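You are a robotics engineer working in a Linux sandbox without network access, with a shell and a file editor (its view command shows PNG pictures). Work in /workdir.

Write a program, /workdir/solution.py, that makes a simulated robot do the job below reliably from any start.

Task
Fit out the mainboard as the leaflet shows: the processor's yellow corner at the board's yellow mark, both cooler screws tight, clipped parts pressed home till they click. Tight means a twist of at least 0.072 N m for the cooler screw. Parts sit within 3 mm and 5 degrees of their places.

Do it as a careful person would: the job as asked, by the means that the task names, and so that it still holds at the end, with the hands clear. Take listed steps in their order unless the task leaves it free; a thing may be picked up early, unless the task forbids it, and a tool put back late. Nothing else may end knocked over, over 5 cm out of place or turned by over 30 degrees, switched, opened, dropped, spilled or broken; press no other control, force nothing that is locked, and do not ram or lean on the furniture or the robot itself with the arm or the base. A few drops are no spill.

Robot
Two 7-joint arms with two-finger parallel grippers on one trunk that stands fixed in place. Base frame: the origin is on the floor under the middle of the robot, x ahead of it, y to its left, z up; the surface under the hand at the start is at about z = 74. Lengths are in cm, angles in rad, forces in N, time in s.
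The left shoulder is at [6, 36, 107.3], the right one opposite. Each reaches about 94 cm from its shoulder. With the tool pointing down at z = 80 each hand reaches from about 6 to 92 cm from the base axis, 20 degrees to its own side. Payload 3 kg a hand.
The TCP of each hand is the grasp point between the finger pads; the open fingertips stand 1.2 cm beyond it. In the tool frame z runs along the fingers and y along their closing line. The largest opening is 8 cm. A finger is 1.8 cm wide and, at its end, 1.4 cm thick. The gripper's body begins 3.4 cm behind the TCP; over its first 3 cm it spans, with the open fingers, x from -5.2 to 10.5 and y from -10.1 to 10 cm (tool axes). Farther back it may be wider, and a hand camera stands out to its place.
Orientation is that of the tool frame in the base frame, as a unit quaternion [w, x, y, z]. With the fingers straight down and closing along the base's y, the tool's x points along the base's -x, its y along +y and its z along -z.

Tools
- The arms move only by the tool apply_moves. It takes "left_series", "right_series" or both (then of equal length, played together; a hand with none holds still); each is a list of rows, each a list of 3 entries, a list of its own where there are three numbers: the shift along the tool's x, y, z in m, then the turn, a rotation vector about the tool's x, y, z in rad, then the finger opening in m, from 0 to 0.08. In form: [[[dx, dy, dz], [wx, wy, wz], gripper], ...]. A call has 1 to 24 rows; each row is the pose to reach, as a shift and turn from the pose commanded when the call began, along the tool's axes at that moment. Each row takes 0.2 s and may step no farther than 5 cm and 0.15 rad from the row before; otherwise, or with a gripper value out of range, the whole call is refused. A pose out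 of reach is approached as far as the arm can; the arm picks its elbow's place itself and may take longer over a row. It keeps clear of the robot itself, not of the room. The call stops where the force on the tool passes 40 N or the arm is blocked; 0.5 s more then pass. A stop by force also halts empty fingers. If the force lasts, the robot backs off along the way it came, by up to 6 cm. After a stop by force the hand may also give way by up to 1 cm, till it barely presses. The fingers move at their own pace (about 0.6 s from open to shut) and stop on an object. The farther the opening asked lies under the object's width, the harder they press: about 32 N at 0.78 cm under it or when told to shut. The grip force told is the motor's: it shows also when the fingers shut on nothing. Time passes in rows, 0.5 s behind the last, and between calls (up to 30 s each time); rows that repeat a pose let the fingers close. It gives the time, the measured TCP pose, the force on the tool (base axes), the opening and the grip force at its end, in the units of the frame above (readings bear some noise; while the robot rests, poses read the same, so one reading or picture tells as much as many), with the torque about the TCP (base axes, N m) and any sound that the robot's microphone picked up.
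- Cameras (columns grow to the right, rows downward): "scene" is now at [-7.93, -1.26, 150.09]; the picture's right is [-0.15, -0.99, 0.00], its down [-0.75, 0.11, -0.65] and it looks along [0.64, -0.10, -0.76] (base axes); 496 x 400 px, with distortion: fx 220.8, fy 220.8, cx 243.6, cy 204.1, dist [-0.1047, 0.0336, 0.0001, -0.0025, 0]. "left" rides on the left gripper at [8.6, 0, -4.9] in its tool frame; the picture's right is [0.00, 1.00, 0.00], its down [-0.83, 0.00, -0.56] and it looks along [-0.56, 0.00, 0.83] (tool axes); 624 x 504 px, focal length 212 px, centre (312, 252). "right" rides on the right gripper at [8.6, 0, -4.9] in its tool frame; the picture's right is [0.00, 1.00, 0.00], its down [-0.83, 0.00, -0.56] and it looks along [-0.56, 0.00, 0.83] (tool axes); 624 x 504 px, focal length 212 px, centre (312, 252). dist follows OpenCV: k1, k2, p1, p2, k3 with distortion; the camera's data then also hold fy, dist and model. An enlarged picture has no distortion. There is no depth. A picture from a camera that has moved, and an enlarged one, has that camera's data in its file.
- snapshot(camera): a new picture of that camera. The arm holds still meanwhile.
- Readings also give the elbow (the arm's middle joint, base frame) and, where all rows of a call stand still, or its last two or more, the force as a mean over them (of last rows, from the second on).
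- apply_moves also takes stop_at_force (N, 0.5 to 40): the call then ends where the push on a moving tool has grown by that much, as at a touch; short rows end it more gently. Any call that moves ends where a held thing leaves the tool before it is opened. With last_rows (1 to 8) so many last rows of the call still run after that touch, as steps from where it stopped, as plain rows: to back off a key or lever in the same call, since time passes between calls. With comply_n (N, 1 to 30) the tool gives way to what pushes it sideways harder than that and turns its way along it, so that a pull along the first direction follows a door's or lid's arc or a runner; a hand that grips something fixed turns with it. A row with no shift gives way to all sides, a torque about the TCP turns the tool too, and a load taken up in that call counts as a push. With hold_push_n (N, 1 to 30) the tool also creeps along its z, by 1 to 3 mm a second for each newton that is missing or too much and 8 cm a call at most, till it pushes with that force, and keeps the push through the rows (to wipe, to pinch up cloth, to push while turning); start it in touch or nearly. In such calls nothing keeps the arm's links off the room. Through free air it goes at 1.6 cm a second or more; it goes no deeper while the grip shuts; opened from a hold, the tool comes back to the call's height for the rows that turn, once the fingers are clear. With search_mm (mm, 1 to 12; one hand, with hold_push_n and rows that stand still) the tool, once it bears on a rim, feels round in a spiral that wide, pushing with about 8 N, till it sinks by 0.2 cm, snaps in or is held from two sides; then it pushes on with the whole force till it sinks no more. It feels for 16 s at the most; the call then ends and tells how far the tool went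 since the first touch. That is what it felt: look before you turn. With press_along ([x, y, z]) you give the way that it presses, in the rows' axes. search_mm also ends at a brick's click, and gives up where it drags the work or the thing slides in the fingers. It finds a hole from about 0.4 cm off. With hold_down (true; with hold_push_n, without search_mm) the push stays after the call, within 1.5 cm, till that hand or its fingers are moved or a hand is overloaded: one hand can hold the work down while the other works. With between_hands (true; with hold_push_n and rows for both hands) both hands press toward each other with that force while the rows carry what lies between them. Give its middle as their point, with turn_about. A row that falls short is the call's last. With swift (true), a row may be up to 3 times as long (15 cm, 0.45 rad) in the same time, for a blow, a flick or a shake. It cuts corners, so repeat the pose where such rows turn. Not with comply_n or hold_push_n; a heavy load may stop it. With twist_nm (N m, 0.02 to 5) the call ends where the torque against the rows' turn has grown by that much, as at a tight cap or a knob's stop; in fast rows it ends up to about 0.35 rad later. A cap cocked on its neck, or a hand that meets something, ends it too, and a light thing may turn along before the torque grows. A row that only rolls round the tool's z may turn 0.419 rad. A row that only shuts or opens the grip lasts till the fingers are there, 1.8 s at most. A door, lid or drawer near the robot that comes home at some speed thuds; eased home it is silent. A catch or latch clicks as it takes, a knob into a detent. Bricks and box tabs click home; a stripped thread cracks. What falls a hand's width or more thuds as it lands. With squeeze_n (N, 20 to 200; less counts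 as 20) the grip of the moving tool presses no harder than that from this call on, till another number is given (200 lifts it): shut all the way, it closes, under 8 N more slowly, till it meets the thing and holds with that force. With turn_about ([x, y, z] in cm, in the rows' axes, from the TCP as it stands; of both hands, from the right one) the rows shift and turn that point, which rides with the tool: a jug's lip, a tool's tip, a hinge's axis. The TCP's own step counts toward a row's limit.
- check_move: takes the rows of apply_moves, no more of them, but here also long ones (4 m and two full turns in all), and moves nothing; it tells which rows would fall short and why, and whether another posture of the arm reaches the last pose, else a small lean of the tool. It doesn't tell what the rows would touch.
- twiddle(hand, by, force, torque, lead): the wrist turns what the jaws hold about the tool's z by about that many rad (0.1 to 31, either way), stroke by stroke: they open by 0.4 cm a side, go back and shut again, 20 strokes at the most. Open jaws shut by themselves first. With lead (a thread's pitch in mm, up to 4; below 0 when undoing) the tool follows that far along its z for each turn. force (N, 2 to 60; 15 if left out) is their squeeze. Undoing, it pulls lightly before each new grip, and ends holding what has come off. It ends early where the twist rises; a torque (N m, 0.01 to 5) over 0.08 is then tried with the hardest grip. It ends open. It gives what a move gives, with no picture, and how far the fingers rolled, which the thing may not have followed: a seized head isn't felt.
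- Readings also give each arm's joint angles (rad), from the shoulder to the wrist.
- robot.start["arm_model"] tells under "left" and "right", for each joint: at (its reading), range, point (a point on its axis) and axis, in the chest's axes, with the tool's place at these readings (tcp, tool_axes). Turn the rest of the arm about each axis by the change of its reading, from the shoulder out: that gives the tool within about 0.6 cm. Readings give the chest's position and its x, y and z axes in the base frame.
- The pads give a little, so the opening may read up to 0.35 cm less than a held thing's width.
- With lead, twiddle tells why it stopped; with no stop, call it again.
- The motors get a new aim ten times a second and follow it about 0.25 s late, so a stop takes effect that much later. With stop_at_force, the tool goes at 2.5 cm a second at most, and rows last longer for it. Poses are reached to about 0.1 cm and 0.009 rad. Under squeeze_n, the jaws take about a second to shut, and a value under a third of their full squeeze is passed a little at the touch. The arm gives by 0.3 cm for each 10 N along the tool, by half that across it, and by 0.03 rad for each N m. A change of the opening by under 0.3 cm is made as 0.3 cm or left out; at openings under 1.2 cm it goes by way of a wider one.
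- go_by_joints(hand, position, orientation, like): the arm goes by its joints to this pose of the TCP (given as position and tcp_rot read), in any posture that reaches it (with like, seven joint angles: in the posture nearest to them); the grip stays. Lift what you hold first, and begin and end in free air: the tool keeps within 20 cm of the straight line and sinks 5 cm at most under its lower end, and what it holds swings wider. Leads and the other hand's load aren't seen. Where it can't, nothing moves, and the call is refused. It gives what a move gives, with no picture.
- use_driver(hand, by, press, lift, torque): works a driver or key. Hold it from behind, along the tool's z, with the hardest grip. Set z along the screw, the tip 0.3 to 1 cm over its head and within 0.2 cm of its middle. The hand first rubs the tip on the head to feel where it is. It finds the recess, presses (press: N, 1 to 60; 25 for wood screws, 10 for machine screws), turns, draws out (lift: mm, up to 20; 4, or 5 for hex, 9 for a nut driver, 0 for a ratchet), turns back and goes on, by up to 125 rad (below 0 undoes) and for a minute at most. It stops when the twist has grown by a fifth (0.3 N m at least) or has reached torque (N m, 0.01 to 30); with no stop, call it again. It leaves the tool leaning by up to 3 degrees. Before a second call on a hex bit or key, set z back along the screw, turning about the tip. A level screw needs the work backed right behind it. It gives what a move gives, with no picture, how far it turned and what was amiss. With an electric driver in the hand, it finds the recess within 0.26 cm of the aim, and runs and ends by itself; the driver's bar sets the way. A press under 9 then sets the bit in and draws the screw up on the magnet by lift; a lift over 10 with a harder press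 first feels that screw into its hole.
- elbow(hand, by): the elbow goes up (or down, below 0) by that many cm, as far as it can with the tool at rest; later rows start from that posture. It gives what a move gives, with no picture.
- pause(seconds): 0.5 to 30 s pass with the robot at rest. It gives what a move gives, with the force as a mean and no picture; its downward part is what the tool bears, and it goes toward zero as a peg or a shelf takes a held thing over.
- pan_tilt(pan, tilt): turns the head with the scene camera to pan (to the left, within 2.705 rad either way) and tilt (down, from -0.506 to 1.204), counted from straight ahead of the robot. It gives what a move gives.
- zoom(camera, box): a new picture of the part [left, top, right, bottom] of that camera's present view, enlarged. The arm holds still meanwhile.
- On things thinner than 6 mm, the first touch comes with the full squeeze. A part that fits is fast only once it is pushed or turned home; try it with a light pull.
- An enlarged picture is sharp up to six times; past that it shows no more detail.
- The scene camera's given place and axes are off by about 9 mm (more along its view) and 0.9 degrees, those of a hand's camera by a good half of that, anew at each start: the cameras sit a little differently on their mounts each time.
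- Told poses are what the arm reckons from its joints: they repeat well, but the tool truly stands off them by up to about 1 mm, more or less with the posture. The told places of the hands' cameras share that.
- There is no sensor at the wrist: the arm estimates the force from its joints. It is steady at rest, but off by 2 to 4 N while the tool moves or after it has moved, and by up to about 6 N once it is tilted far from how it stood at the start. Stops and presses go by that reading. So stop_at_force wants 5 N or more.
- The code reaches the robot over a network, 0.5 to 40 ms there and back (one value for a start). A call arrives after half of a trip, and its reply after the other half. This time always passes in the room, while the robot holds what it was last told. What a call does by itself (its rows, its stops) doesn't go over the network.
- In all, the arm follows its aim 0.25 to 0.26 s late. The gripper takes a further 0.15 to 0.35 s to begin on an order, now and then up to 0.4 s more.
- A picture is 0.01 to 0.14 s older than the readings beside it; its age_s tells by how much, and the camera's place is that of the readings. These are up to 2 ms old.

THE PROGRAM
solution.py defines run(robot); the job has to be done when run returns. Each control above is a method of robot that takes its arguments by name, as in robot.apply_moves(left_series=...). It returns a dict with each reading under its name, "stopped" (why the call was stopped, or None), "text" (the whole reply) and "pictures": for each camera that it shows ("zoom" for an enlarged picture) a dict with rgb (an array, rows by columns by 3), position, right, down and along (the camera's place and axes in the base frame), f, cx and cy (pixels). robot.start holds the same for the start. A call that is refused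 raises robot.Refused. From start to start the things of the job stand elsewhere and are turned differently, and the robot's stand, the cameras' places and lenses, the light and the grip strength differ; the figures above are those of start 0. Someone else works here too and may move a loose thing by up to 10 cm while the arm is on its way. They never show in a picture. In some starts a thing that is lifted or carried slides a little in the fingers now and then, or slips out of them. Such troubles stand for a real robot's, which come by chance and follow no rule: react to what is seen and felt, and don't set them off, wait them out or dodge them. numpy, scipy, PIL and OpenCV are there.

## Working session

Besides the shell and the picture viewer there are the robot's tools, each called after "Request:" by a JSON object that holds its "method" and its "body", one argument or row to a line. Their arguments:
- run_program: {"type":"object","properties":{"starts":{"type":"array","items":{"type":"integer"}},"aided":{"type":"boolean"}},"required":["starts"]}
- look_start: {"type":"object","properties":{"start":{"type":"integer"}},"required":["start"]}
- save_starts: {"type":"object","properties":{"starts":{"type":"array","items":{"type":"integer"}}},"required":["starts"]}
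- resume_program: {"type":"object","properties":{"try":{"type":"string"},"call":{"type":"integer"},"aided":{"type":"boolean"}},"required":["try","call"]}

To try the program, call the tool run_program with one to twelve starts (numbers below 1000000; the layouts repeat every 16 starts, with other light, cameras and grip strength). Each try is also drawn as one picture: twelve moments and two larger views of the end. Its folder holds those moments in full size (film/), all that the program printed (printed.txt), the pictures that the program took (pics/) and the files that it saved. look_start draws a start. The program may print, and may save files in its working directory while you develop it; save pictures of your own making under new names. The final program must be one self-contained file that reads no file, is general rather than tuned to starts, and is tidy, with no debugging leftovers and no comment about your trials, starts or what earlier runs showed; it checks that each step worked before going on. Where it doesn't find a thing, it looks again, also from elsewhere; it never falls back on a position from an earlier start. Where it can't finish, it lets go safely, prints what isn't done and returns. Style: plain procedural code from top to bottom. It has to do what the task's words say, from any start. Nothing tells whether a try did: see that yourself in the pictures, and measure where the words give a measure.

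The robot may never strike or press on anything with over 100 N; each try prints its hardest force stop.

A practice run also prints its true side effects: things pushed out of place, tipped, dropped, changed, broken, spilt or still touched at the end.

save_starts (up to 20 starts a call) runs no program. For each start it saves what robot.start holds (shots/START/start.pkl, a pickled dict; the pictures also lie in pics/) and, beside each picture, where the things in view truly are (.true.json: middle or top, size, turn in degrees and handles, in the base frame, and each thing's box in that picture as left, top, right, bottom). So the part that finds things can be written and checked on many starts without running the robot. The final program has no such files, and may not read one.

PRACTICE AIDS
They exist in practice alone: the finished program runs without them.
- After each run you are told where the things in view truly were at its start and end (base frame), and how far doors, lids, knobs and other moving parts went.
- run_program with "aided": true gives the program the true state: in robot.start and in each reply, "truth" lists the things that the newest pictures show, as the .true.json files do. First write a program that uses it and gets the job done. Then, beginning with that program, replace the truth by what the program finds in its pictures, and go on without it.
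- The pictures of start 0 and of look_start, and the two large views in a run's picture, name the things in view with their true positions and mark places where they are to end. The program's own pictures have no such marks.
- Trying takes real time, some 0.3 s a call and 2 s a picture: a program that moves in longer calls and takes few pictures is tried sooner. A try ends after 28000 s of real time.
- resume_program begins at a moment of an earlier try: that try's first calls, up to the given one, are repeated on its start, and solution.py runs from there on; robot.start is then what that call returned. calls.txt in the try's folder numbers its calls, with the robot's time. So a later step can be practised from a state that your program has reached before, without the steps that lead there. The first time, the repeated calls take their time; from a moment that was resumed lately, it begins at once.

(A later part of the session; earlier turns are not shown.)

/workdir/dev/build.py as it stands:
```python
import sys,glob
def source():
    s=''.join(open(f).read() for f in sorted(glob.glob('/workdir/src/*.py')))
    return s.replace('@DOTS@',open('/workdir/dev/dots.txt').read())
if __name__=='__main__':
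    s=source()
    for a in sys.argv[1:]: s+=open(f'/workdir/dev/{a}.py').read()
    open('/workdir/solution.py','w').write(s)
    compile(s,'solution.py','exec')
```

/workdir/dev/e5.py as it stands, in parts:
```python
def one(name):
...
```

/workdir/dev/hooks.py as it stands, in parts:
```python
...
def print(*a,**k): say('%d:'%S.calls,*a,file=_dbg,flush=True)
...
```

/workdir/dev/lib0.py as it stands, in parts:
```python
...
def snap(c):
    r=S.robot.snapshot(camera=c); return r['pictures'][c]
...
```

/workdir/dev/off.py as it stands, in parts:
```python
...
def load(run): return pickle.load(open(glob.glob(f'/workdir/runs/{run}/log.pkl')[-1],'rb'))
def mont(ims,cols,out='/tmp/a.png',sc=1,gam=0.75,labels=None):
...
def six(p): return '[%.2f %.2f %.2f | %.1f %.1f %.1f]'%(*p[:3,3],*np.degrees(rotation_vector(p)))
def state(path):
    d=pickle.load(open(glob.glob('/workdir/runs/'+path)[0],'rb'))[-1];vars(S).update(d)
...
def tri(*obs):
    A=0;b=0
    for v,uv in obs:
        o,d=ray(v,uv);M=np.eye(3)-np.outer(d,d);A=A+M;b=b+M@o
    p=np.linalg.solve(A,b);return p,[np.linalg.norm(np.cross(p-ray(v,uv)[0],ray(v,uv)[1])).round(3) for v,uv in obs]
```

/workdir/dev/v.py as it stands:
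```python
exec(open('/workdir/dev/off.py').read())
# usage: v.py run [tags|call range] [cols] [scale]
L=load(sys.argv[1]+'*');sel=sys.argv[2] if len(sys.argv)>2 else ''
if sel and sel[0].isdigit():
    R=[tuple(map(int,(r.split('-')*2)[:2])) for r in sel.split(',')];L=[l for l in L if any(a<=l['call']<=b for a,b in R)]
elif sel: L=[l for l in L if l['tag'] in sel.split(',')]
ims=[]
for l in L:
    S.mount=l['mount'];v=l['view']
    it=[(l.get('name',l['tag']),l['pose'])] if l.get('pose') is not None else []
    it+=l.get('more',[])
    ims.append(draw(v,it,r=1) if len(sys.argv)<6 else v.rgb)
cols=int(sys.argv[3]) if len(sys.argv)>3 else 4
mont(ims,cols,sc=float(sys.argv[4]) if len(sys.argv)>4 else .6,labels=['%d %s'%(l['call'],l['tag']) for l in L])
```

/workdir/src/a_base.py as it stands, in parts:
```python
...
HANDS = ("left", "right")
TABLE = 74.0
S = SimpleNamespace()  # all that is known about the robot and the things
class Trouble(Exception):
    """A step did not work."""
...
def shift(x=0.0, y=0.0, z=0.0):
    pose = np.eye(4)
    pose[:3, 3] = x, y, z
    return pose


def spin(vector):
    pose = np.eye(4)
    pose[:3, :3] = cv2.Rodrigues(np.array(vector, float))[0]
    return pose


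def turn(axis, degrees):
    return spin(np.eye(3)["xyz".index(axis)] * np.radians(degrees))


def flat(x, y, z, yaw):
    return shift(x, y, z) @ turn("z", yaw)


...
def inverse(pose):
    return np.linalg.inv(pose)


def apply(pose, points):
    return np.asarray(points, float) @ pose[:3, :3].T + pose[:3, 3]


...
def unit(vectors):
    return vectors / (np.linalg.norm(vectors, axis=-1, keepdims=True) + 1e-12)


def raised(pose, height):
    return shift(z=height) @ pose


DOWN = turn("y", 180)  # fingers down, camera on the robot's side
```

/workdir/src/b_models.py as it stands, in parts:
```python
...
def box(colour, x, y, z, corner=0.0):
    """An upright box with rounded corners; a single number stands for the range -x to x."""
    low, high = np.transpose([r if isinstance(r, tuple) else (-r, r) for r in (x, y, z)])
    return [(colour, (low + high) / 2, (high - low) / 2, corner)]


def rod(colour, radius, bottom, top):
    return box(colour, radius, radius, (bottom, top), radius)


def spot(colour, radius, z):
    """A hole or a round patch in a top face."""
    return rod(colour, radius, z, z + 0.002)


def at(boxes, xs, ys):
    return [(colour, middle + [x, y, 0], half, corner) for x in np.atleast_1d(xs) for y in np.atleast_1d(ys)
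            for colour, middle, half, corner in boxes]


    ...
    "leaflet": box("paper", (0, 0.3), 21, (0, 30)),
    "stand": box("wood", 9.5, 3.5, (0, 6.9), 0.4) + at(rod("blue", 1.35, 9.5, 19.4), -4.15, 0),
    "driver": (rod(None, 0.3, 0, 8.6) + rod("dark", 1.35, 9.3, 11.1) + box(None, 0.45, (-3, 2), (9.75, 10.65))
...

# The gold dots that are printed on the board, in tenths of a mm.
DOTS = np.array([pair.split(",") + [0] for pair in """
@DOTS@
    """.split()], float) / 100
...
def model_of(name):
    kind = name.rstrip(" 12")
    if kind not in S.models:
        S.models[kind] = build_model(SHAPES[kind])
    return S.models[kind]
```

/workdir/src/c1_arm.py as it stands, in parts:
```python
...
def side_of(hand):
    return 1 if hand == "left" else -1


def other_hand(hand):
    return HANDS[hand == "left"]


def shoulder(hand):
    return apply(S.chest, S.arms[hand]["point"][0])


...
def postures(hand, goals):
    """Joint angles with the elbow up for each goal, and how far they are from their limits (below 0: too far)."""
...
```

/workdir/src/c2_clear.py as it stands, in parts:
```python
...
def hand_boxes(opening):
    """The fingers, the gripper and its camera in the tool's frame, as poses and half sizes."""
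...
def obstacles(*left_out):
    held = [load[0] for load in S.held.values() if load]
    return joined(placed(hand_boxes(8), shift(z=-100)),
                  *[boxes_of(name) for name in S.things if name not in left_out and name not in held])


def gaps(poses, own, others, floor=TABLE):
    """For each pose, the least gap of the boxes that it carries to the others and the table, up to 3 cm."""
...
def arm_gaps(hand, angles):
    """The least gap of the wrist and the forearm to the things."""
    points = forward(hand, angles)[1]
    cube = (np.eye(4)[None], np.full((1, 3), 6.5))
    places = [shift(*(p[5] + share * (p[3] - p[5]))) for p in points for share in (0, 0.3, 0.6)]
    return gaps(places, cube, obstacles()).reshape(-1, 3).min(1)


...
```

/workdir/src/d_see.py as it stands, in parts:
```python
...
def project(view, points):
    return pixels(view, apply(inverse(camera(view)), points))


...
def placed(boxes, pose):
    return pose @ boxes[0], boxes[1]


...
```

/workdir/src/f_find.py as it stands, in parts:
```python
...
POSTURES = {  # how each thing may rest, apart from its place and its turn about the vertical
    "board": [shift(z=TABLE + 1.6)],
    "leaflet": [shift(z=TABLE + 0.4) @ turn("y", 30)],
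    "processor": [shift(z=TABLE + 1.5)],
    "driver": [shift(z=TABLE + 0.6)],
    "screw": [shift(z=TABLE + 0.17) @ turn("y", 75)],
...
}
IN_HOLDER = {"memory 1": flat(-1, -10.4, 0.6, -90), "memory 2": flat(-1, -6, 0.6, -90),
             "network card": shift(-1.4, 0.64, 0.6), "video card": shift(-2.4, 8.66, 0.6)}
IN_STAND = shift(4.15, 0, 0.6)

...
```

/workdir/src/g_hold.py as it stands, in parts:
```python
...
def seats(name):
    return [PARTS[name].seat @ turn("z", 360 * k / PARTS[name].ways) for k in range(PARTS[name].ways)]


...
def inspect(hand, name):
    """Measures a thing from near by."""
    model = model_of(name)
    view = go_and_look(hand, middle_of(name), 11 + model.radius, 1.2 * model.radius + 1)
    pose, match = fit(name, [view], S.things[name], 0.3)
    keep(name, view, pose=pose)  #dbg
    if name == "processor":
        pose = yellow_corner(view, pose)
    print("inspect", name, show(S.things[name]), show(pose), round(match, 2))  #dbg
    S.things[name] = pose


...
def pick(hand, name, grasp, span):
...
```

```bash
cd /workdir && cat runs/029_start5/debug.txt | grep -v unwind | cut -c1-230; cat runs/029_start5/printed.txt | tail -3; python3 dev/v.py 029 "" 7 .42
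```

```text
515: RESTORED driven 698.0 698.0 [47.97, 51.99, 105.99] [47.99, 52.01, 105.99]
527: [0.07 0.09 0.04 | 0.1 -0.2 0.0] r f[-0.4,-4.1,1.2] tq[-0.18,-0.2,0.05] w4.17 g36 | 
531: CHECKPOINT back 531 722.0
536: inspect fan (56.79 30.13 74.00 y-36.2 t0.0) (56.74 30.23 74.02 y-36.8 t0.0) 1.0
536: plan fan 1.322058517789914 left [0.00 0.00 1.45 | 0.0 -0.0 0.0] 6 2
540: hover fan [-0.01 0.01 0.00 | 0.0 -0.0 -0.0] 1.0
545: down [0.04 0.02 0.03 | -0.1 0.2 -0.0] None
546: shut l f[1.6,2.2,-0.5] tq[-0.03,0.18,0.13] w5.93 g37 | 
547: lift l f[0.8,1.8,-1.9] tq[-0.12,0.09,-0.07] w5.93 g37 | 
549: in hand fan [-0.02 0.02 0.01 | -0.0 0.1 -0.0] 1.0
554: in hand fan [0.00 -0.00 -0.00 | 0.0 -0.0 -0.0] 0.98
555: dots ('[-0.01 0.03 -0.04 | 0.1 -0.0 -0.0]', 26)
555: off [0.01 0.01 1.57 | 0.3 -0.0 0.1]
561: now [-0.02 -0.01 0.87 | -0.1 0.1 -0.3]
562: lower [-0.02 0.03 0.13 | -0.1 0.1 -0.3] l f[0.7,2.0,-0.5] tq[-0.11,-0.02,0.13] w5.93 g37 | stopped in row 7 (left hand): FORCE
563: push 6 [-0.02 0.01 0.12 | 0.0 0.2 -0.4] l f[0.6,1.9,4.8] tq[-0.13,-0.05,0.1] w5.93 g37 | 
564: push 12 [-0.06 0.04 0.10 | 0.0 0.2 -0.3] l f[-1.4,4.5,13.2] tq[-0.22,-0.08,0.13] w5.93 g37 | 
565: push 18 [-0.06 0.03 0.01 | 0.0 0.2 -0.1] l f[-2.7,6.3,17.4] tq[-0.12,0.04,0.17] w5.93 g37 | heard: snap
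566: open [-0.06 0.03 0.00 | 0.0 0.2 -0.1] l f[0.4,2.6,-0.4] tq[-0.19,-0.1,0.1] w6.44 g0 | 
569: after [-0.04 0.02 -0.01 | 0.0 -0.0 -0.2] 0.9917355371900827
569: CHECKPOINT fan 569 770.2
576: inspect memory 1 (47.81 -34.64 74.60 y165.2 t0.0) (47.83 -34.64 74.60 y165.6 t0.0) 0.76
576: plan memory 1 1.3222282244578092 right [0.00 0.00 3.10 | 0.0 -0.0 90.0] 0.62 0
581: hover memory 1 [0.00 -0.05 -0.00 | -0.0 0.0 -0.2] 0.74
590: down [0.01 -0.01 0.01 | -0.1 -0.1 -0.1] None
591: shut r f[-0.4,0.3,2.2] tq[-0.24,-0.12,-0.02] w0.62 g37 | 
592: lift r f[-0.1,-0.9,0.5] tq[-0.17,-0.05,0.05] w0.62 g37 | 
594: in hand memory 1 [-0.00 0.01 -0.04 | -0.5 0.6 0.0] 0.73
599: in hand memory 1 [0.01 -0.01 -0.03 | -0.0 0.2 -0.1] 0.71
600: dots ('[-0.04 0.02 0.02 | 0.1 0.1 0.0]', 37)
600: off [-0.00 -0.06 1.49 | -0.3 0.0 0.0]
608: now [0.00 0.01 0.87 | 0.2 -0.1 0.0]
609: lower [-0.01 -0.06 0.22 | 0.2 -0.1 0.0] r f[0.4,-2.0,0.6] tq[0.1,-0.17,0.08] w0.62 g37 | stopped in row 7 (right hand): FORCE
610: push 6 [0.00 -0.05 0.21 | 0.1 -0.1 0.0] r f[-1.7,-5.3,5.6] tq[0.1,-0.12,0.1] w0.62 g37 | 
611: push 12 [0.02 -0.05 0.20 | 0.1 -0.1 0.0] r f[-4.2,-6.9,12.0] tq[0.1,-0.05,0.1] w0.62 g37 | 
612: push 18 [0.04 -0.05 0.18 | 0.1 -0.2 0.0] r f[-4.6,-8.2,17.8] tq[0.12,-0.04,0.08] w0.62 g38 | 
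613: push 24 [0.02 -0.04 0.08 | 0.0 -0.3 0.0] r f[-8.2,-9.1,22.6] tq[0.07,-0.12,0.1] w0.62 g37 | heard: snap
614: open [0.00 -0.05 0.07 | -0.0 -0.2 0.0] r f[-0.8,-2.8,1.0] tq[0.23,-0.25,0.09] w1.01 g0 | 
617: after [0.03 -0.01 0.04 | 0.1 -0.5 -0.1] 0.875
617: CHECKPOINT memory 1 617 831.1
622: inspect memory 2 (52.06 -35.77 74.60 y165.2 t0.0) (52.06 -35.74 74.59 y165.4 t0.0) 0.82
622: plan memory 2 1.5343899344184504 right [0.00 0.00 3.10 | 0.0 -0.0 90.0] 0.62 0
627: hover memory 2 [-0.03 -0.01 -0.00 | 0.0 0.0 -0.2] 0.75
636: down [0.01 0.01 -0.04 | -0.1 -0.1 -0.2] None
637: shut r f[0.1,0.3,1.0] tq[-0.11,-0.07,0.11] w0.62 g37 | 
638: lift r f[-0.9,0.4,0.0] tq[-0.33,-0.15,0.07] w0.62 g37 | 
640: in hand memory 2 [0.02 0.02 -0.04 | -0.2 0.4 -0.0] 0.7
645: in hand memory 2 [0.02 -0.02 -0.04 | 0.5 0.3 0.0] 0.73
646: dots ('[-0.03 0.02 -0.01 | 0.1 -0.0 0.0]', 16)
646: off [0.05 -0.04 1.58 | -0.2 -0.2 -0.2]
654: now [-0.04 0.05 0.91 | -0.2 0.2 0.2]
655: lower [0.01 -0.05 0.25 | -0.2 0.3 0.2] r f[-1.2,-1.1,1.3] tq[-0.11,-0.2,-0.06] w0.62 g37 | stopped in row 7 (right hand): FORCE
656: push 6 [0.03 -0.05 0.24 | -0.2 0.3 0.2] r f[-2.9,-3.7,5.3] tq[-0.15,-0.15,-0.04] w0.62 g37 | 
657: push 12 [0.06 -0.05 0.23 | -0.4 0.3 0.2] r f[-4.9,-5.0,11.3] tq[-0.18,-0.07,-0.09] w0.62 g38 | 
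658: push 18 [0.02 -0.07 0.11 | -0.4 -0.0 0.2] r f[-8.0,-7.7,17.8] tq[-0.35,-0.26,-0.09] w0.62 g37 | heard: snap
659: open [0.01 -0.06 0.11 | -0.4 -0.0 0.2] r f[-1.9,-0.8,0.1] tq[-0.17,-0.24,-0.07] w1.01 g0 | 
662: after [0.03 -0.01 0.03 | -0.5 -0.3 -0.1] 0.8360128617363344
662: CHECKPOINT memory 2 662 884.3
667: inspect network card (58.58 -37.08 74.60 y-104.8 t0.0) (58.51 -37.00 74.59 y-104.6 t0.0) 0.73
667: plan network card 0.902145332593356 right [0.30 -0.30 4.40 | 0.0 -0.0 180.0] 0.76 0
671: hover network card [-0.03 -0.01 -0.02 | -0.0 -0.0 0.4] 0.73
680: down [-0.02 0.07 -0.03 | 0.1 0.2 0.2] None
683: shut r f[-0.9,0.1,1.6] tq[-0.24,-0.17,0.07] w0.74 g37 | 
684: lift r f[-2.1,-0.2,-1.0] tq[-0.07,-0.16,-0.01] w0.82 g37 | 
686: in hand network card [-0.01 0.03 -0.03 | 0.2 -0.1 0.2] 0.88
691: in hand network card [0.00 -0.00 0.01 | -0.0 -0.1 0.1] 0.8
692: dots ('[-0.05 -0.00 0.00 | -0.0 -0.0 0.1]', 43)
692: off [0.02 -0.04 1.45 | 0.1 0.1 -0.3]
700: now [-0.01 -0.04 0.95 | 0.1 0.1 0.1]
701: lower [-0.03 0.03 0.16 | 0.1 0.2 0.1] r f[-0.3,-1.0,0.1] tq[-0.31,0.0,-0.01] w0.82 g37 | stopped in row 9 (right hand): FORCE
702: push 6 [-0.02 0.04 0.15 | 0.1 0.2 0.1] r f[-1.4,-1.9,5.1] tq[-0.37,0.08,0.0] w0.82 g37 | 
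703: push 12 [-0.02 0.06 0.14 | 0.1 0.2 0.1] r f[-3.6,-3.0,10.9] tq[-0.37,0.14,-0.02] w0.82 g37 | 
704: push 18 [-0.00 0.05 0.13 | 0.1 0.1 0.1] r f[-5.8,-3.9,18.5] tq[-0.36,0.17,-0.02] w0.82 g38 | 
705: push 24 [-0.04 0.02 0.01 | 0.1 -0.0 0.1] r f[-8.2,-3.3,22.4] tq[-0.35,-0.03,-0.04] w0.82 g37 | heard: snap
706: open [-0.04 0.02 0.01 | 0.1 -0.0 0.0] r f[-0.9,-0.1,-0.9] tq[-0.37,-0.17,-0.04] w1.21 g0 | 
709: after [-0.00 -0.00 -0.02 | 0.0 -0.2 0.1] 0.8523676880222841
709: CHECKPOINT network card 709 937.8
```

View /tmp/a.png

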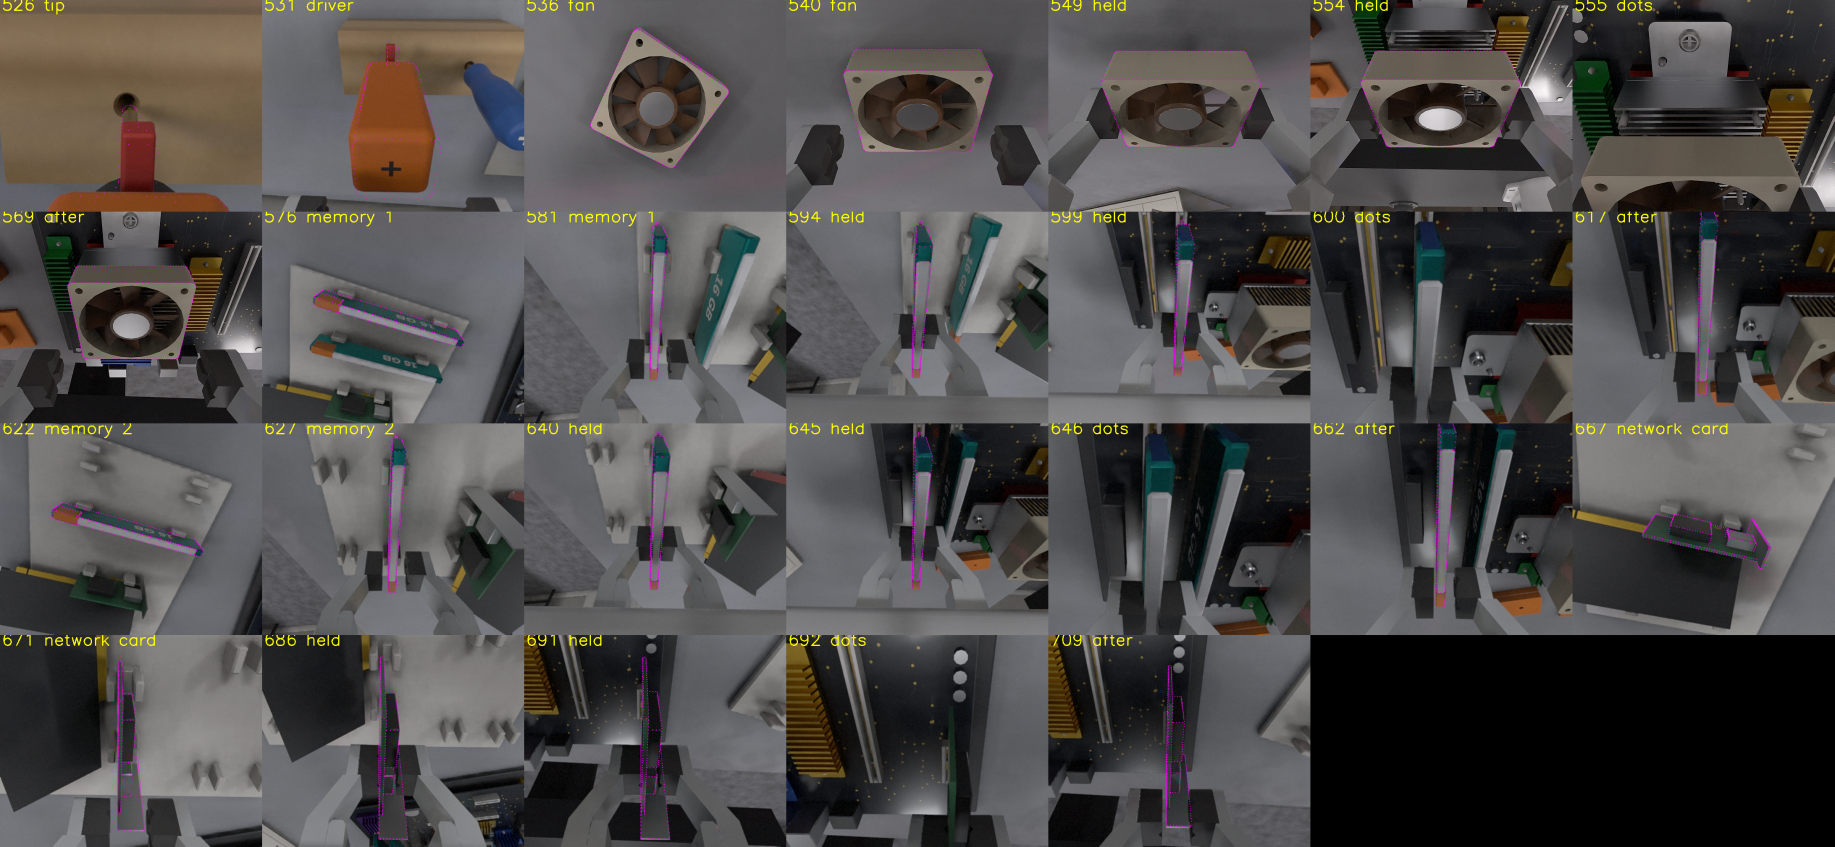

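```bash
cd /workdir
cat dev/t5.py dev/truthtab.py; python3 - <<'E'
exec(open('/workdir/dev/off.py').read())
for d in sorted(glob.glob('runs/01[01]_start*')):
    L=pickle.load(open(d+'/log.pkl','rb'));sc=set();o={}
    for l in L:
        T=l.get('truth') or [];T=T['things'] if isinstance(T,dict) else T
        for t in T:
            if t['name']=='cooler screw': sc.add((*t['centre'],t['tilt']))
            if t['name'] in('video card','screw block'): o[t['name'][:5]]=(t['centre'],t['yaw'],t['tilt'])
    print(int(d[-3:])%16,sc,o)
print(L[0].keys(),len(L))
E
```

```text
exec(open('/workdir/dev/t4.py').read().split("if __name__")[0])
for s in map(int,sys.argv[1:]):
    V,T=survey_of(s);out=[];t=time.time();S.table_edge=table_edge(V);out.append('edge %.1f'%S.table_edge)
    for name in "board,stand,memory 1,memory 2,leaflet,video card,block,rest,frame,low sink,tall sink,drive sink,chipset sink,fan,cooler,screw 1,screw 2".split(','):
        W=blanked(V,[n for n in S.things if n!='holder' or name!='video card'])
        P,sc=search(name,W,*((middle_of('holder'),25) if name=='video card' else ()))
        S.things[name]=P[0]
        if name=='stand': S.things['driver']=P[0]@IN_STAND
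        if name=='memory 2':
            poses = np.array([S.things[stick] @ inverse(IN_HOLDER[place]) for stick in ("memory 1", "memory 2") for place in ("memory 1", "memory 2")])
            a,b=climb("holder", V, poses, [0.3, 0.15]);S.things['holder']=a[0];out.append('holder %s %s'%(b[:3],show(a[0])));S.things['network card']=a[0]@IN_HOLDER['network card'];out.append('net '+err('network card',S.things['network card'],T))
        far=[c for p,c in zip(P,sc) if np.linalg.norm(apply(p,model_of(name).middle)-apply(P[0],model_of(name).middle))>3]
        e=err(name,P[0],T)
        if name in ('leaflet','screw 1','screw 2','video card','cooler','block') or (e[0]=='d' and float(e[1:].split()[0])>1.3): out.append('%s %.2f/%.2f %s'%(name,sc[0],far[0] if far else 0,e))
    print(s,'%.0fs'%(time.time()-t),'; '.join(out))
    pickle.dump(S.things,open(f'/tmp/things{s}.pkl','wb'))
import json,glob
def T(s):
    d={}
    for f in sorted(glob.glob(f'/workdir/shots/{s}/pics/*.true.json')):
        j=json.load(open(f)); j=j['things'] if isinstance(j,dict) else j
        for t in j:
            k=(t['name'],tuple(t.get('centre',t.get('top',[0]))))
            d[k]=t
    return list(d.values())
if __name__=='__main__':
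  for s in range(16):
    print(s,'; '.join('%s %s y%.0f%s'%(t['name'].replace('regulator heat sink','').replace('heat sink','').replace('processor','p')[:10],','.join('%.0f'%v for v in t['centre'][:2]),t.get('yaw',0),(' t%.0f'%t['tilt'] if t.get('tilt',0)>3 else '')) for t in sorted(T(s),key=lambda t:t['name']) if 'centre' in t))
0 {(58.1, 9.4, 74.4, 75), (48.7, 1.4, 74.4, 75)} {'video': ([64.0, -52.2, 75.6], -22.0, 94)}
1 {(68.3, 25.1, 74.4, 75), (68.9, 20.8, 74.4, 75)} {'video': ([71.6, -22.3, 75.5], -142.0, 88)}
2 {(38.3, 3.9, 74.4, 75), (53.2, 15.2, 74.4, 75)} {'video': ([62.0, -27.7, 75.4], -14.0, 89)}
3 {(44.4, 1.4, 74.4, 75), (61.1, 11.5, 74.4, 75)} {'video': ([66.9, -34.7, 75.4], -37.0, 88)}
4 {(64.5, 1.3, 74.4, 75), (61.3, -2.7, 74.4, 75)} {'video': ([67.6, -22.4, 75.1], 88.0, 90), 'screw': ([55.3, 4.5, 74.7], 0.0, 0)}
5 {(56.3, 16.2, 74.4, 75), (53.9, 6.5, 75.5, 0)} {'video': ([61.1, -42.9, 77.0], 76.0, 53), 'screw': ([55.6, 7.1, 74.7], 19.0, 0)}
6 {(58.1, 15.4, 74.4, 75), (65.9, 3.6, 74.4, 75)} {'video': ([56.6, -48.5, 75.7], -20.0, 96)}
7 {(49.6, 13.8, 74.4, 75), (57.2, 11.3, 74.4, 75)} {'video': ([60.7, -34.6, 75.5], 52.0, 93), 'screw': ([50.3, 4.5, 74.7], 0.0, 0)}
8 {(57.6, 24.0, 74.4, 75), (50.8, 11.8, 74.4, 75)} {'video': ([72.4, -17.6, 75.4], 150.0, 87)}
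9 {(73.6, 14.8, 74.4, 75), (79.6, 30.8, 74.4, 75)} {'video': ([75.6, -38.8, 75.7], 152.0, 90), 'screw': ([70.3, 19.5, 74.7], 0.0, 0)}
10 {(52.4, 11.2, 74.4, 75), (70.4, -0.4, 74.4, 75)} {'video': ([50.8, -48.0, 77.4], -179.0, 26), 'screw': ([50.3, 4.5, 74.7], 0.0, 0)}
11 {(64.6, 21.4, 74.4, 75), (78.7, 15.4, 74.4, 75)} {'video': ([72.4, -18.9, 75.1], 1.0, 90)}
12 {(78.9, -6.9, 74.4, 75), (48.4, 0.4, 74.4, 75)} {'video': ([71.1, -34.3, 75.5], 72.0, 96), 'screw': ([60.3, 4.5, 74.7], 0.0, 0)}
13 {(61.5, 17.7, 74.4, 75), (58.2, 16.1, 74.4, 75)} {'video': ([74.6, -32.3, 75.5], 51.0, 93)}
14 {(75.3, 18.0, 74.4, 75), (56.6, 21.0, 74.4, 75)} {'video': ([70.7, -29.5, 78.0], -77.0, 0)}
15 {(71.5, -2.9, 74.4, 75), (70.7, 13.9, 74.4, 75)} {'video': ([78.8, -19.9, 75.1], 109.0, 90)}
dict_keys(['tag', 'hand', 'cam', 'tool', 'q', 'truth']) 9
```

```bash
cd /workdir && cat > dev/md2.py <<'E'
exec(open('/workdir/dev/off.py').read())
state('023_start5/state_over*');L=load('021_start5');V=[l['view'] for l in L]
def ortho(v,pose,ax,ay,off,x0,x1,y0,y1,ppc):
    xs=np.arange(x0,x1,1/ppc)+.5/ppc;ys=np.arange(y1,y0,-1/ppc)-.5/ppc
    X,Y=np.meshgrid(xs,ys);P=np.zeros(X.shape+(3,));P[...,ax]=X;P[...,ay]=Y;P[...,3-ax-ay]=off
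    uv=project(v,apply(pose,P)).astype(np.float32)-.5
    im=cv2.remap(v.rgb,uv[...,0],uv[...,1],cv2.INTER_CUBIC)
    for x in np.arange(np.ceil(x0),x1): im[:,int((x-x0)*ppc)]//=2;cv2.putText(im,'%d'%x,(int((x-x0)*ppc),12),0,.4,(255,255,0))
    for y in np.arange(np.ceil(y0),y1): im[min(int((y1-y)*ppc),len(im)-1)]//=2;cv2.putText(im,'%d'%y,(0,int((y1-y)*ppc)),0,.4,(255,255,0))
    return im
p=flat(81.13,-50.96,74.62,-85)
o=lambda k,u,v:(V[k],(u-624*(k%3),v-504*(k//3)))
for n,obs in dict(bar_tl=[o(3,244,740),o(4,1041,760)],bar_tr=[o(3,288,733),o(4,1066,787)],bar_bl=[o(3,246,708),o(4,1041,736)],bar_br=[o(3,286,700),o(4,1066,759)],hole=[o(3,315,685),o(4,937,677)],hole2=[o(0,452,141),o(4,1174,833)],cross=[o(0,310,379),o(1,931,380),o(2,1561,379)],blue=[o(0,497,292),o(1,1036,174),o(2,1686,387)],patch=[o(3,407,866),o(1,930,201)],patch2=[o(4,903,866),o(2,1540,205)],patch3=[o(1,927,288),o(0,354,297)]).items():
    q,e=tri(*obs);print(n,apply(inverse(p),q),e)
mont([ortho(V[1],p,1,2,-2.1,-4,4,8,23,50),ortho(V[0],p,0,2,-1.6,-4,4,8,23,50),ortho(V[3],p,0,2,0,-4,4,4,19,50),ortho(V[4],p,1,2,2.1,-4,4,4,19,50)],4,gam=.7)
E
python3 dev/md2.py
```

```text
bar_tl [ 0.397 -3.026 10.438] [np.float64(0.094), np.float64(0.094)]
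bar_tr [-0.421 -2.963 10.511] [np.float64(0.03), np.float64(0.03)]
bar_bl [ 0.35  -3.05   9.813] [np.float64(0.024), np.float64(0.024)]
bar_br [-0.408 -3.032  9.868] [np.float64(0.02), np.float64(0.02)]
hole [-0.018  0.128  6.284] [np.float64(0.017), np.float64(0.017)]
hole2 [-8.412 -0.003  6.362] [np.float64(0.003), np.float64(0.003)]
cross [ 0.071 -0.101 21.986] [np.float64(0.016), np.float64(0.009), np.float64(0.011)]
blue [-8.183  0.056 18.947] [np.float64(0.042), np.float64(0.026), np.float64(0.035)]
patch [-2.118 -1.241 12.541] [np.float64(0.028), np.float64(0.028)]
patch2 [ 2.167 -1.294 12.592] [np.float64(0.038), np.float64(0.038)]
patch3 [-2.237 -1.362 19.062] [np.float64(0.065), np.float64(0.065)]
```

View /tmp/a.png

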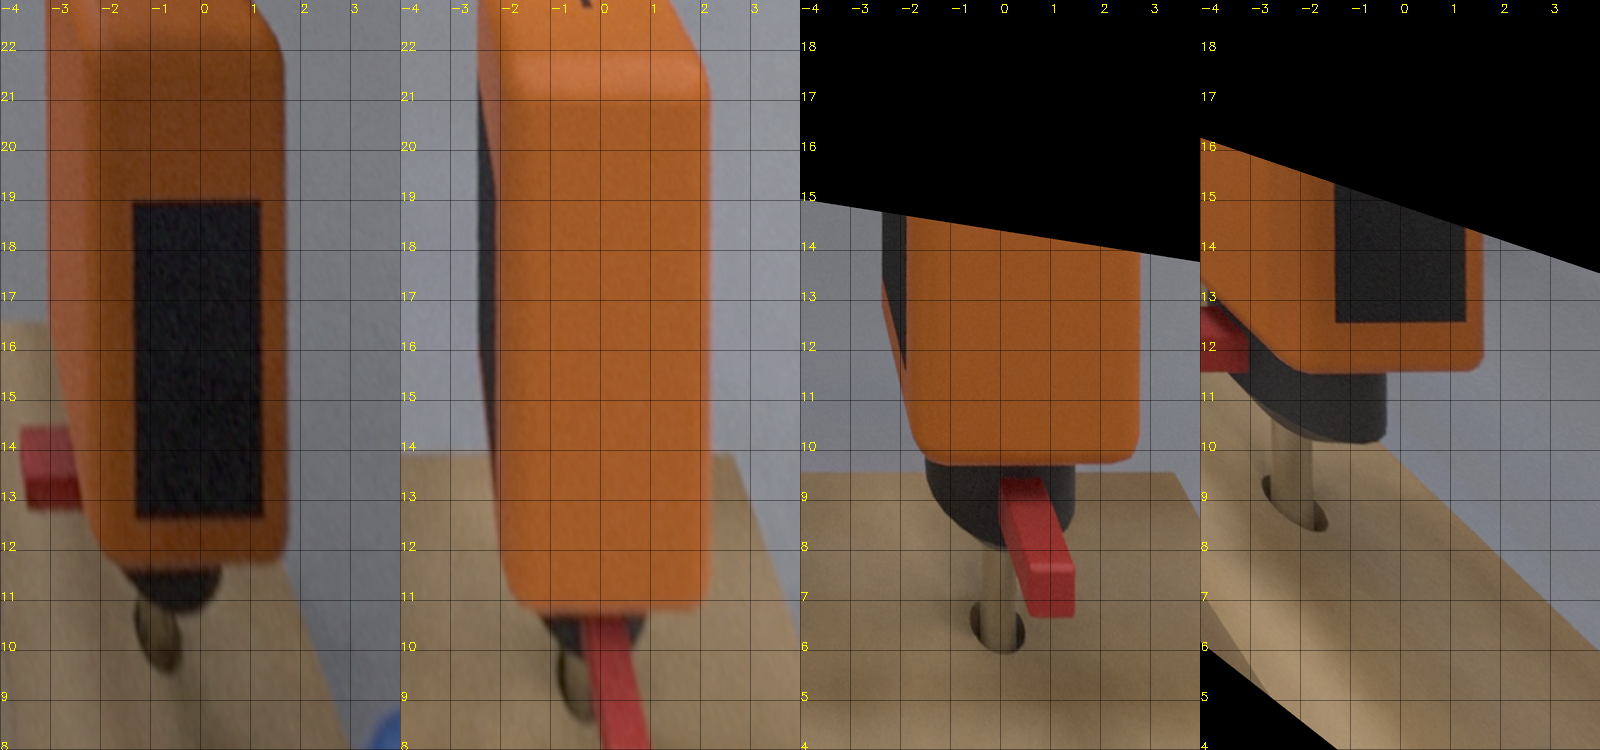

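```bash
cd /workdir && cp -r src /tmp/src_old && python3 - <<'E'
s=open('src/b_models.py').read()
a=s.index('    "stand":');b=s.index('}\n\n# The gold dots')
s=s[:a]+'''    "stand": (box("wood", 9.5, 3.5, (0, 6.9), 0.4) + at(spot(None, 0.45, 6.9), 4.2, 0)
              + at(rod("blue", 1.35, 9.5, 19.4), -4.2, 0)),
    "driver": (rod(None, 0.08, 0, 0.7) + rod(None, 0.3, 0.7, 9.3) + rod("dark", 1.4, 9.3, 11.5)
               + box("red", 0.4, (-3.05, 0), (9.8, 10.55)) + box("orange", 2.1, 2.1, (11.5, 21.7), 0.6)
               + at(box("dark", 0.015, 1.28, (12.57, 18.97)), (-2.1, 2.1), 0)),
'''+s[b:]
open('src/b_models.py','w').write(s)
s=open('src/f_find.py').read()
s=s.replace('IN_STAND = shift(4.15, 0, 0.6)','IN_STAND = shift(4.2, 0, 0.65)').replace('"driver": [shift(z=TABLE + 0.6)]','"driver": [shift(z=TABLE + 0.65)]')
open('src/f_find.py','w').write(s)
E
rm src/g_hold.py
cat > src/g_plan.py <<'E'

# ---------------------------------------------------------------- planning

def from_above(cost, yaw, span, x, y, tips, top):
    """Grasps (cost, pose, width) with the fingertips at the height tips, upright and leaning."""
    result = []
    for lean in np.radians([0, -12, 12, -24, 24, -36, 36, -48, 48]):
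        depth = top - tips
        corner = (1.2 * np.sin(lean) - 0.9 * np.cos(lean) * np.sign(lean)) * max(1 - depth / 1.8, 0)
        corner *= min(1, 0.9 * abs(np.tan(lean)) / depth)  # a shallow grasp is made with the pad's lower corner
        pose = shift(-corner, 0, tips + 1.2 * np.cos(lean) + 0.9 * abs(np.sin(lean))) @ spin([0, -lean, 0]) @ DOWN
        result.append((cost + 8 * lean ** 2 + abs(lean), flat(x, y, 0, yaw) @ pose, span))
    return result


def seen_from(frame, grasps):
    return [(cost, frame @ pose, span) for cost, pose, span in grasps]


def part(seat, ways, entry, home, grasps, clips=True):
    """A part: its seat on the board, in how many ways it fits there, how far above the seat it may first
    meet something, under which height it has found its way in, and how it can be held."""
    grasps = [(cost, pose @ turn("z", roll), span) for cost, pose, span in grasps for roll in (0, 180)]
    costs, poses, spans = map(np.array, zip(*grasps))
    return SimpleNamespace(seats=np.array([flat(*seat, 360 * k / ways) for k in range(ways)]), entry=entry,
                           home=home, clips=clips, costs=costs, grasps=poses, spans=spans)


SCREW_LYING = inverse(POSTURES["screw"][0]) @ shift(z=TABLE)
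SCREW_GRASPS = (
    [(abs(lean) / 15 + 0.3 * abs(x), shift(z=1.17) @ turn("y", lean) @ shift(x, 0, 0.95) @ DOWN, 0.9)
     for lean in (0, -10, 10, -20, 20) for x in (0, -0.45, 0.45) if x * lean <= 0]
    + [(0, SCREW_LYING @ shift(-0.22, 0, 1.28) @ DOWN, 0.45)]
    + seen_from(SCREW_LYING, from_above(1, 0, 0.9, 1.13, 0, 0.08, 0.8)))
VIDEO_GRASPS = (
    [grasp for x in (0.3, -1.3) for grasp in from_above(abs(x), 0, 2.01, x, -0.925, 4.1, 6.33)]
    + [grasp for x, bottom in ((7.4, 0.54), (-3.1, 0)) for grasp in seen_from(
        turn("x", -90), from_above(0, 0, 6.33 - bottom, x, -(6.33 + bottom) / 2, -1.1, 0.9))]
    + seen_from(turn("x", 90), from_above(0, 0, 5.28, 7.4, 3.46, 0.4, 1.93)))
MEMORY_GRASPS = from_above(0, 90, 0.62, 0, 0, 1.9, 3.45)
PARTS = {  # in the leaflet's order
    "processor": part((-1.4, 4, 0.3), 1, 0.3, 0.13, from_above(0, 0, 3.15, 0, 0, 0.17, 0.44)
                      + from_above(0.3, 90, 3.15, 0, 0, 0.17, 0.44), clips=False),
    "frame": part((-1.4, 4, 0), 4, 0.75, 0.18, from_above(0, 0, 5.78, 0, 0, 0.2, 0.7)
                  + from_above(0, 90, 5.78, 0, 0, 0.2, 0.7), clips=False),
    "low sink": part((-1.4, 8.8, 0.14), 2, 0.75, 0.4, from_above(0, 0, 1.6, 0, 0, 0.75, 1.5)
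                     + from_above(3, 90, 4.8, 0, 0, 0.8, 1.5)),
    "tall sink": part((-8.6, 4.4, 0.14), 2, 0.75, 0.4, from_above(0, 0, 4.6, 0, 0, 1.0, 2.2)
                      + from_above(1, 90, 2.2, 0, 0, 0.7, 2.2)),
    "drive sink": part((-3.6, -1.4, 0.14), 2, 0.75, 0.4, from_above(0, 0, 2.2, 0, 0, 0.64, 1)
                       + from_above(3, 90, 6, 0, 0, 0.45, 1)),
    "chipset sink": part((8, -6.8, 0.14), 2, 0.75, 0.4, from_above(0, 0, 3.6, 0, 0, 0.25, 1.2)
                         + from_above(0.5, 0, 3.6, 0, 0, 0.66, 1.2) + from_above(3, 90, 2.6, 0, 0, 0.45, 1.2)),
    "cooler": part((-1.4, 4, 0.74), 2, 0.95, 0.25, from_above(0, 0, 5.8, 0, 0, 1.3, 3)
                   + from_above(2, 90, 5.8, 0, 0, 1.4, 3), clips=False),
    "screw 1": part((3.3, 4, 0.82), 24, 0.55, 0.25, SCREW_GRASPS, clips=False),
    "screw 2": part((-6.1, 4, 0.82), 24, 0.55, 0.25, SCREW_GRASPS, clips=False),
    "fan": part((-1.4, 4, 3.74), 4, 0.6, 0.35, from_above(0, 0, 6, 0, 0, 0.25, 1.5)
                + from_above(0, 90, 6, 0, 0, 0.25, 1.5)),
    "memory 1": part((6.6, 2.8, 0.19), 1, 0.6, 0.37, MEMORY_GRASPS),
    "memory 2": part((9, 2.8, 0.19), 1, 0.6, 0.37, MEMORY_GRASPS),
    "network card": part((-6.35, -8.8, 0.15), 1, 0.6, 0.37, from_above(0, 0, 0.76, 0.3, -0.3, 3.2, 5)),
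    "video card": part((-3.2, -4.4, 0.15), 1, 0.6, 0.37, VIDEO_GRASPS),
}
SCREWS = ("screw 1", "screw 2")
DRIVER = part((0, 0, 0), 1, 7, 0.5, from_above(0, 90, 4.2, 0, 0, 18.2, 21.7) + from_above(1, 0, 4.2, 0, 0, 18.2, 21.7))


def hand_gaps(poses, openings, others, floor=TABLE):
    """The least gap to the others of the hand at each pose with each opening, and on its way in."""
    least = np.zeros(len(poses))
    for opening in np.unique(openings):
        these = openings == opening
        least[these] = np.minimum(*(gaps(poses[these] @ shift(z=-back), hand_boxes(opening), others, floor)
                                    for back in (0, 1.5)))
    return least


def strain(hand, poses, openings, others, rise=3.5):
    """How awkward each pose is for the hand, which also has to rise from it; infinite where it cannot."""
    costs = np.full(len(poses), np.inf)
    gap = hand_gaps(poses, openings, others)
    fine = np.flatnonzero(gap > 0.03)
    if len(fine):
        angles, room = postures(hand, poses[fine])
        room = np.minimum(room, postures(hand, raised(poses[fine], rise))[1])
        gap = np.minimum.reduce([gap[fine], arm_gaps(hand, angles) + 0.5,
                                 hand_gaps(raised(poses[fine], 1.5), openings[fine], others)])
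        costs[fine] = np.where(np.minimum(room, gap) > 0.03, 0.12 / room.clip(0.03) + 0.1 / gap.clip(0.03), np.inf)
    return costs


def easiest(hand, places, grasps, openings, others, rise=3.5):
    """For each grasp, the least strain with the thing at one of the places, and that place."""
    poses = (np.asarray(places)[:, None] @ grasps).reshape(-1, 4, 4)
    table = strain(hand, poses, np.tile(openings, len(places)), others, rise).reshape(len(places), -1)
    return table.min(0), np.asarray(places)[table.argmin(0)]


def grasp_costs(name, kind):
    """The costs of the grasps; infinite where the gripper's body would touch the thing."""
    poses, halves = hand_boxes(8)
    return np.where(gaps(kind.grasps, (poses[6:], halves[6:]), model_of(name).boxes, -np.inf) > 0.15, kind.costs, np.inf)


def seat_costs(name, hand):
    """The cost of each grasp for seating the part with this hand."""
    kind = PARTS[name]
    return grasp_costs(name, kind) + easiest(hand, S.things["board"] @ kind.seats, kind.grasps, kind.spans + 0.4,
                                             obstacles(name))[0]


def meeting(name, giver, given, taken):
    """A low pose of the part in free air where the one hand can hold it so and the other take it so; or None."""
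    down, across = unit(given[:3, 2] + taken[:3, 2]), unit(taken[:3, 2] - given[:3, 2]) * side_of(giver)
    level = np.eye(4)
    level[:3, :3] = np.cross(down, across), across, -down
    level = level @ shift(*-(given[:3, 3] + taken[:3, 3]) / 2)
    poses = np.array([flat(x, y, z, yaw) @ turn("y", lean) @ level for x in (42, 52, 62) for y in (-24, -12, 0, 12, 24)
                      for z in (79, 83, 88, 94) for yaw in (0, -30, 30) for lean in (0, -20)])
    others = obstacles(name)
    over_board = gaps(poses, model_of(name).boxes, placed(model_of("board").boxes, raised(S.things["board"], 3)))
    costs = np.where(gaps(poses, model_of(name).boxes, others) > 2, (poses @ given)[:, 2, 3] / 10, np.inf)
    costs += 1.0 * (np.abs(apply(inverse(S.things["board"]), (poses @ given)[:, :3, 3])[:, :2]) < 15).all(1)
    for hand, grasp in ((giver, given), (other_hand(giver), taken)):
        fine = np.flatnonzero(np.isfinite(costs) & (gaps(poses @ grasp, hand_boxes(8), others) > 1.5))
        if not len(fine):
            return None
        angles, room = postures(hand, poses[fine] @ grasp)
        room = np.minimum(room, postures(hand, poses[fine] @ grasp @ shift(z=-7))[1])
        more = np.full(len(poses), np.inf)
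        more[fine] = np.where((room > 0.2) & (arm_gaps(hand, angles) > 1), 0.5 / room.clip(0.2), np.inf)
        costs += more
    return poses[costs.argmin()] if np.isfinite(costs.min()) else None


def plan_handover(name, giver, given, span, costs):
    """How the other hand, whose grasps have these costs, takes the part: (cost, grasp, width, meeting pose)."""
    kind = PARTS[name]
    gap = hand_gaps(kind.grasps, kind.spans + 0.7, placed(hand_boxes(span + 0.5), given), -np.inf)
    costs = np.where(gap > 0.05, costs + 0.1 / gap.clip(0.05), np.inf)
    for k in np.argsort(costs)[:min(3, np.isfinite(costs).sum())]:
        pose = meeting(name, giver, given, kind.grasps[k])
        if pose is not None:
            return costs[k], kind.grasps[k], kind.spans[k], pose
    return None


def free_spots(name):
    """Poses at which the thing could lie on the bare table, the handiest first."""
    model, y = model_of(name), np.arange(-48, 49, 3)
    places = [shift(x, y) for x in np.arange(S.table_edge + model.radius + 3, 70, 3) for y in y]
    room = (shift(z=TABLE + 2)[None], np.array([[model.radius + 2.5] * 2 + [1]]))
    places = [place for place, gap in zip(places, gaps(places, room, obstacles(name))) if gap > 0]
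    places.sort(key=lambda place: max(np.linalg.norm(place[:3, 3] + [0, 0, 107] - shoulder(hand)) for hand in HANDS))
    chosen = []
    for place in places:
        if len(chosen) < 4 and all(np.linalg.norm(place - other) > 7 for other in chosen):
            chosen.append(place)
    lying = ON_TABLE.get(name.rstrip(" 12"), [shift(z=TABLE)])
    return [place @ turn("z", yaw) @ shift(*-apply(pose, model.middle)[:2]) @ pose
            for place in chosen for yaw in range(0, 360, 45) for pose in lying]


def plan_pick(name, shifted):
    """How to pick the part up: the hand, its pose, the width, and whether the part is only to be laid nearer.

    That is done where there is no other way, or, unless the part was shifted before, only an awkward one.
    """
    kind, pose = PARTS[name], S.things[name]
    standing = name in SCREWS and pose[2, 2] > 0.9
    starts = [pose @ turn("z", yaw) for yaw in (range(0, 360, 30) if standing else [0])]
    seating, picks = {hand: seat_costs(name, hand) for hand in HANDS}, []
    for hand in HANDS:
        costs, places = easiest(hand, starts, kind.grasps, kind.spans + 0.7, obstacles(name))
        costs += grasp_costs(name, kind)
        picks += [(costs[k], hand, places[k] @ kind.grasps[k], k) for k in np.flatnonzero(np.isfinite(costs))]
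    picks.sort(key=lambda pick: pick[0])
    ways = [(cost + seating[hand][k] - kind.costs[k], hand, goal, kind.spans[k], False) for cost, hand, goal, k in picks]
    if min([way[0] for way in ways], default=0) == np.inf:
        for cost, hand, goal, k in picks[:24]:
            over = plan_handover(name, hand, kind.grasps[k], kind.spans[k], seating[other_hand(hand)])
            if over:
                ways.append((cost + over[0] - 3, hand, goal, kind.spans[k], False))
                break
    if min([way[0] for way in ways], default=0) > (1e9 if shifted else 6):
        spots = free_spots(name)
        for cost, hand, goal, k in picks[:8] if spots else []:
            if np.isfinite(easiest(hand, spots, kind.grasps[[k]], kind.spans[[k]] + 0.5, obstacles(name))[0][0]):
                ways.append((0, hand, goal, kind.spans[k], True))
                break
    best = min(ways, key=lambda way: way[0], default=(np.inf,))
    print("plan", name, len(picks), [round(float(w[0]), 1) for w in sorted(ways, key=lambda w: w[0])[:3]],  #dbg
          best[0] < np.inf and (best[1], six(inverse(pose) @ best[2] @ DOWN), *best[3:]))  #dbg
    if best[0] == np.inf:
        raise Trouble(f"no hand can take the {name}")
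    return best[1:]


def plan_driver():
    """How to pick the driver up so that it reaches both screws: the hand and its pose."""
    best, others = (np.inf,), obstacles("driver")
    for hand in HANDS:
        costs = grasp_costs("driver", DRIVER) + easiest(hand, [S.things["driver"]], DRIVER.grasps, DRIVER.spans + 1.6,
                                                        others, rise=8)[0]
        for name in SCREWS:
            heads = S.things["board"] @ PARTS[name].seats[::2] @ shift(z=1)
            costs += easiest(hand, heads, DRIVER.grasps, DRIVER.spans, others)[0]
        if costs.min() < best[0]:
            best = costs.min(), hand, S.things["driver"] @ DRIVER.grasps[costs.argmin()]
    print("plan driver", best[:2], best[0] < np.inf and six(inverse(S.things["driver"]) @ best[2] @ DOWN))  #dbg
    if best[0] == np.inf:
        raise Trouble("no hand can bring the driver to the screws")
    return best[1:]
E
python3 - <<'E'
s=open('/workdir/src/g_plan.py').read()
s=s.replace('''    over_board = gaps(poses, model_of(name).boxes, placed(model_of("board").boxes, raised(S.things["board"], 3)))\n''','')
s=s.replace("model, y = model_of(name), np.arange(-48, 49, 3)","model = model_of(name)").replace("for y in y]","for y in range(-48, 49, 3)]")
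open('/workdir/src/g_plan.py','w').write(s)
s=open('/workdir/src/f_find.py').read()
s=s.replace('IN_HOLDER = {','''ON_TABLE = {"screw": POSTURES["screw"], "video card": [shift(z=TABLE + 1.97) @ turn("x", 90)], "memory": [],
            "network card": []}  # how a thing is laid on the bare table, if not upright
IN_HOLDER = {''')
open('/workdir/src/f_find.py','w').write(s)
E
cat dev/t4.py
```

```text
exec(open('/workdir/dev/off.py').read())
TN={'board':'bare mainboard','processor':'processor','frame':'socket frame','cooler':'processor cooler','tall sink':'tall regulator heat sink','low sink':'low regulator heat sink','chipset sink':'chipset heat sink','drive sink':'drive heat sink','screw':'cooler screw','fan':'cooler fan','memory':'memory stick','video card':'video card','network card':'network card','rest':'processor rest'}
def survey_of(s):
    L=load(f'01[01]_start{112+s}');V=[oldview(l) for l in L];fresh();balance_white(V);S.things={}
    T={}
    for l in L:
        for t in l['truth']: T[(t['name'],tuple(t['centre']))]=t
    return V,list(T.values())
def err(name,p,T):
    c=apply(p,model_of(name).middle);ts=[t for t in T if t['name']==TN.get(name.rstrip(' 12'))]
    if not ts: return show(p)
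    t=min(ts,key=lambda t:np.linalg.norm(c-t['centre']))
    return 'd%.1f y%.0f'%(np.linalg.norm(c-t['centre']),(heading(p)-t['yaw']+180)%360-180)
if __name__=='__main__':
  for s in map(int,sys.argv[2:]):
    V,T=survey_of(s)
    for name in sys.argv[1].split(','):
        t=time.time();P,sc=search(name,V)
        print(s,name,'%.1fs'%(time.time()-t),' | '.join('%.2f %s'%(c,err(name,p,T)) for p,c in zip(P[:3],sc)))
```

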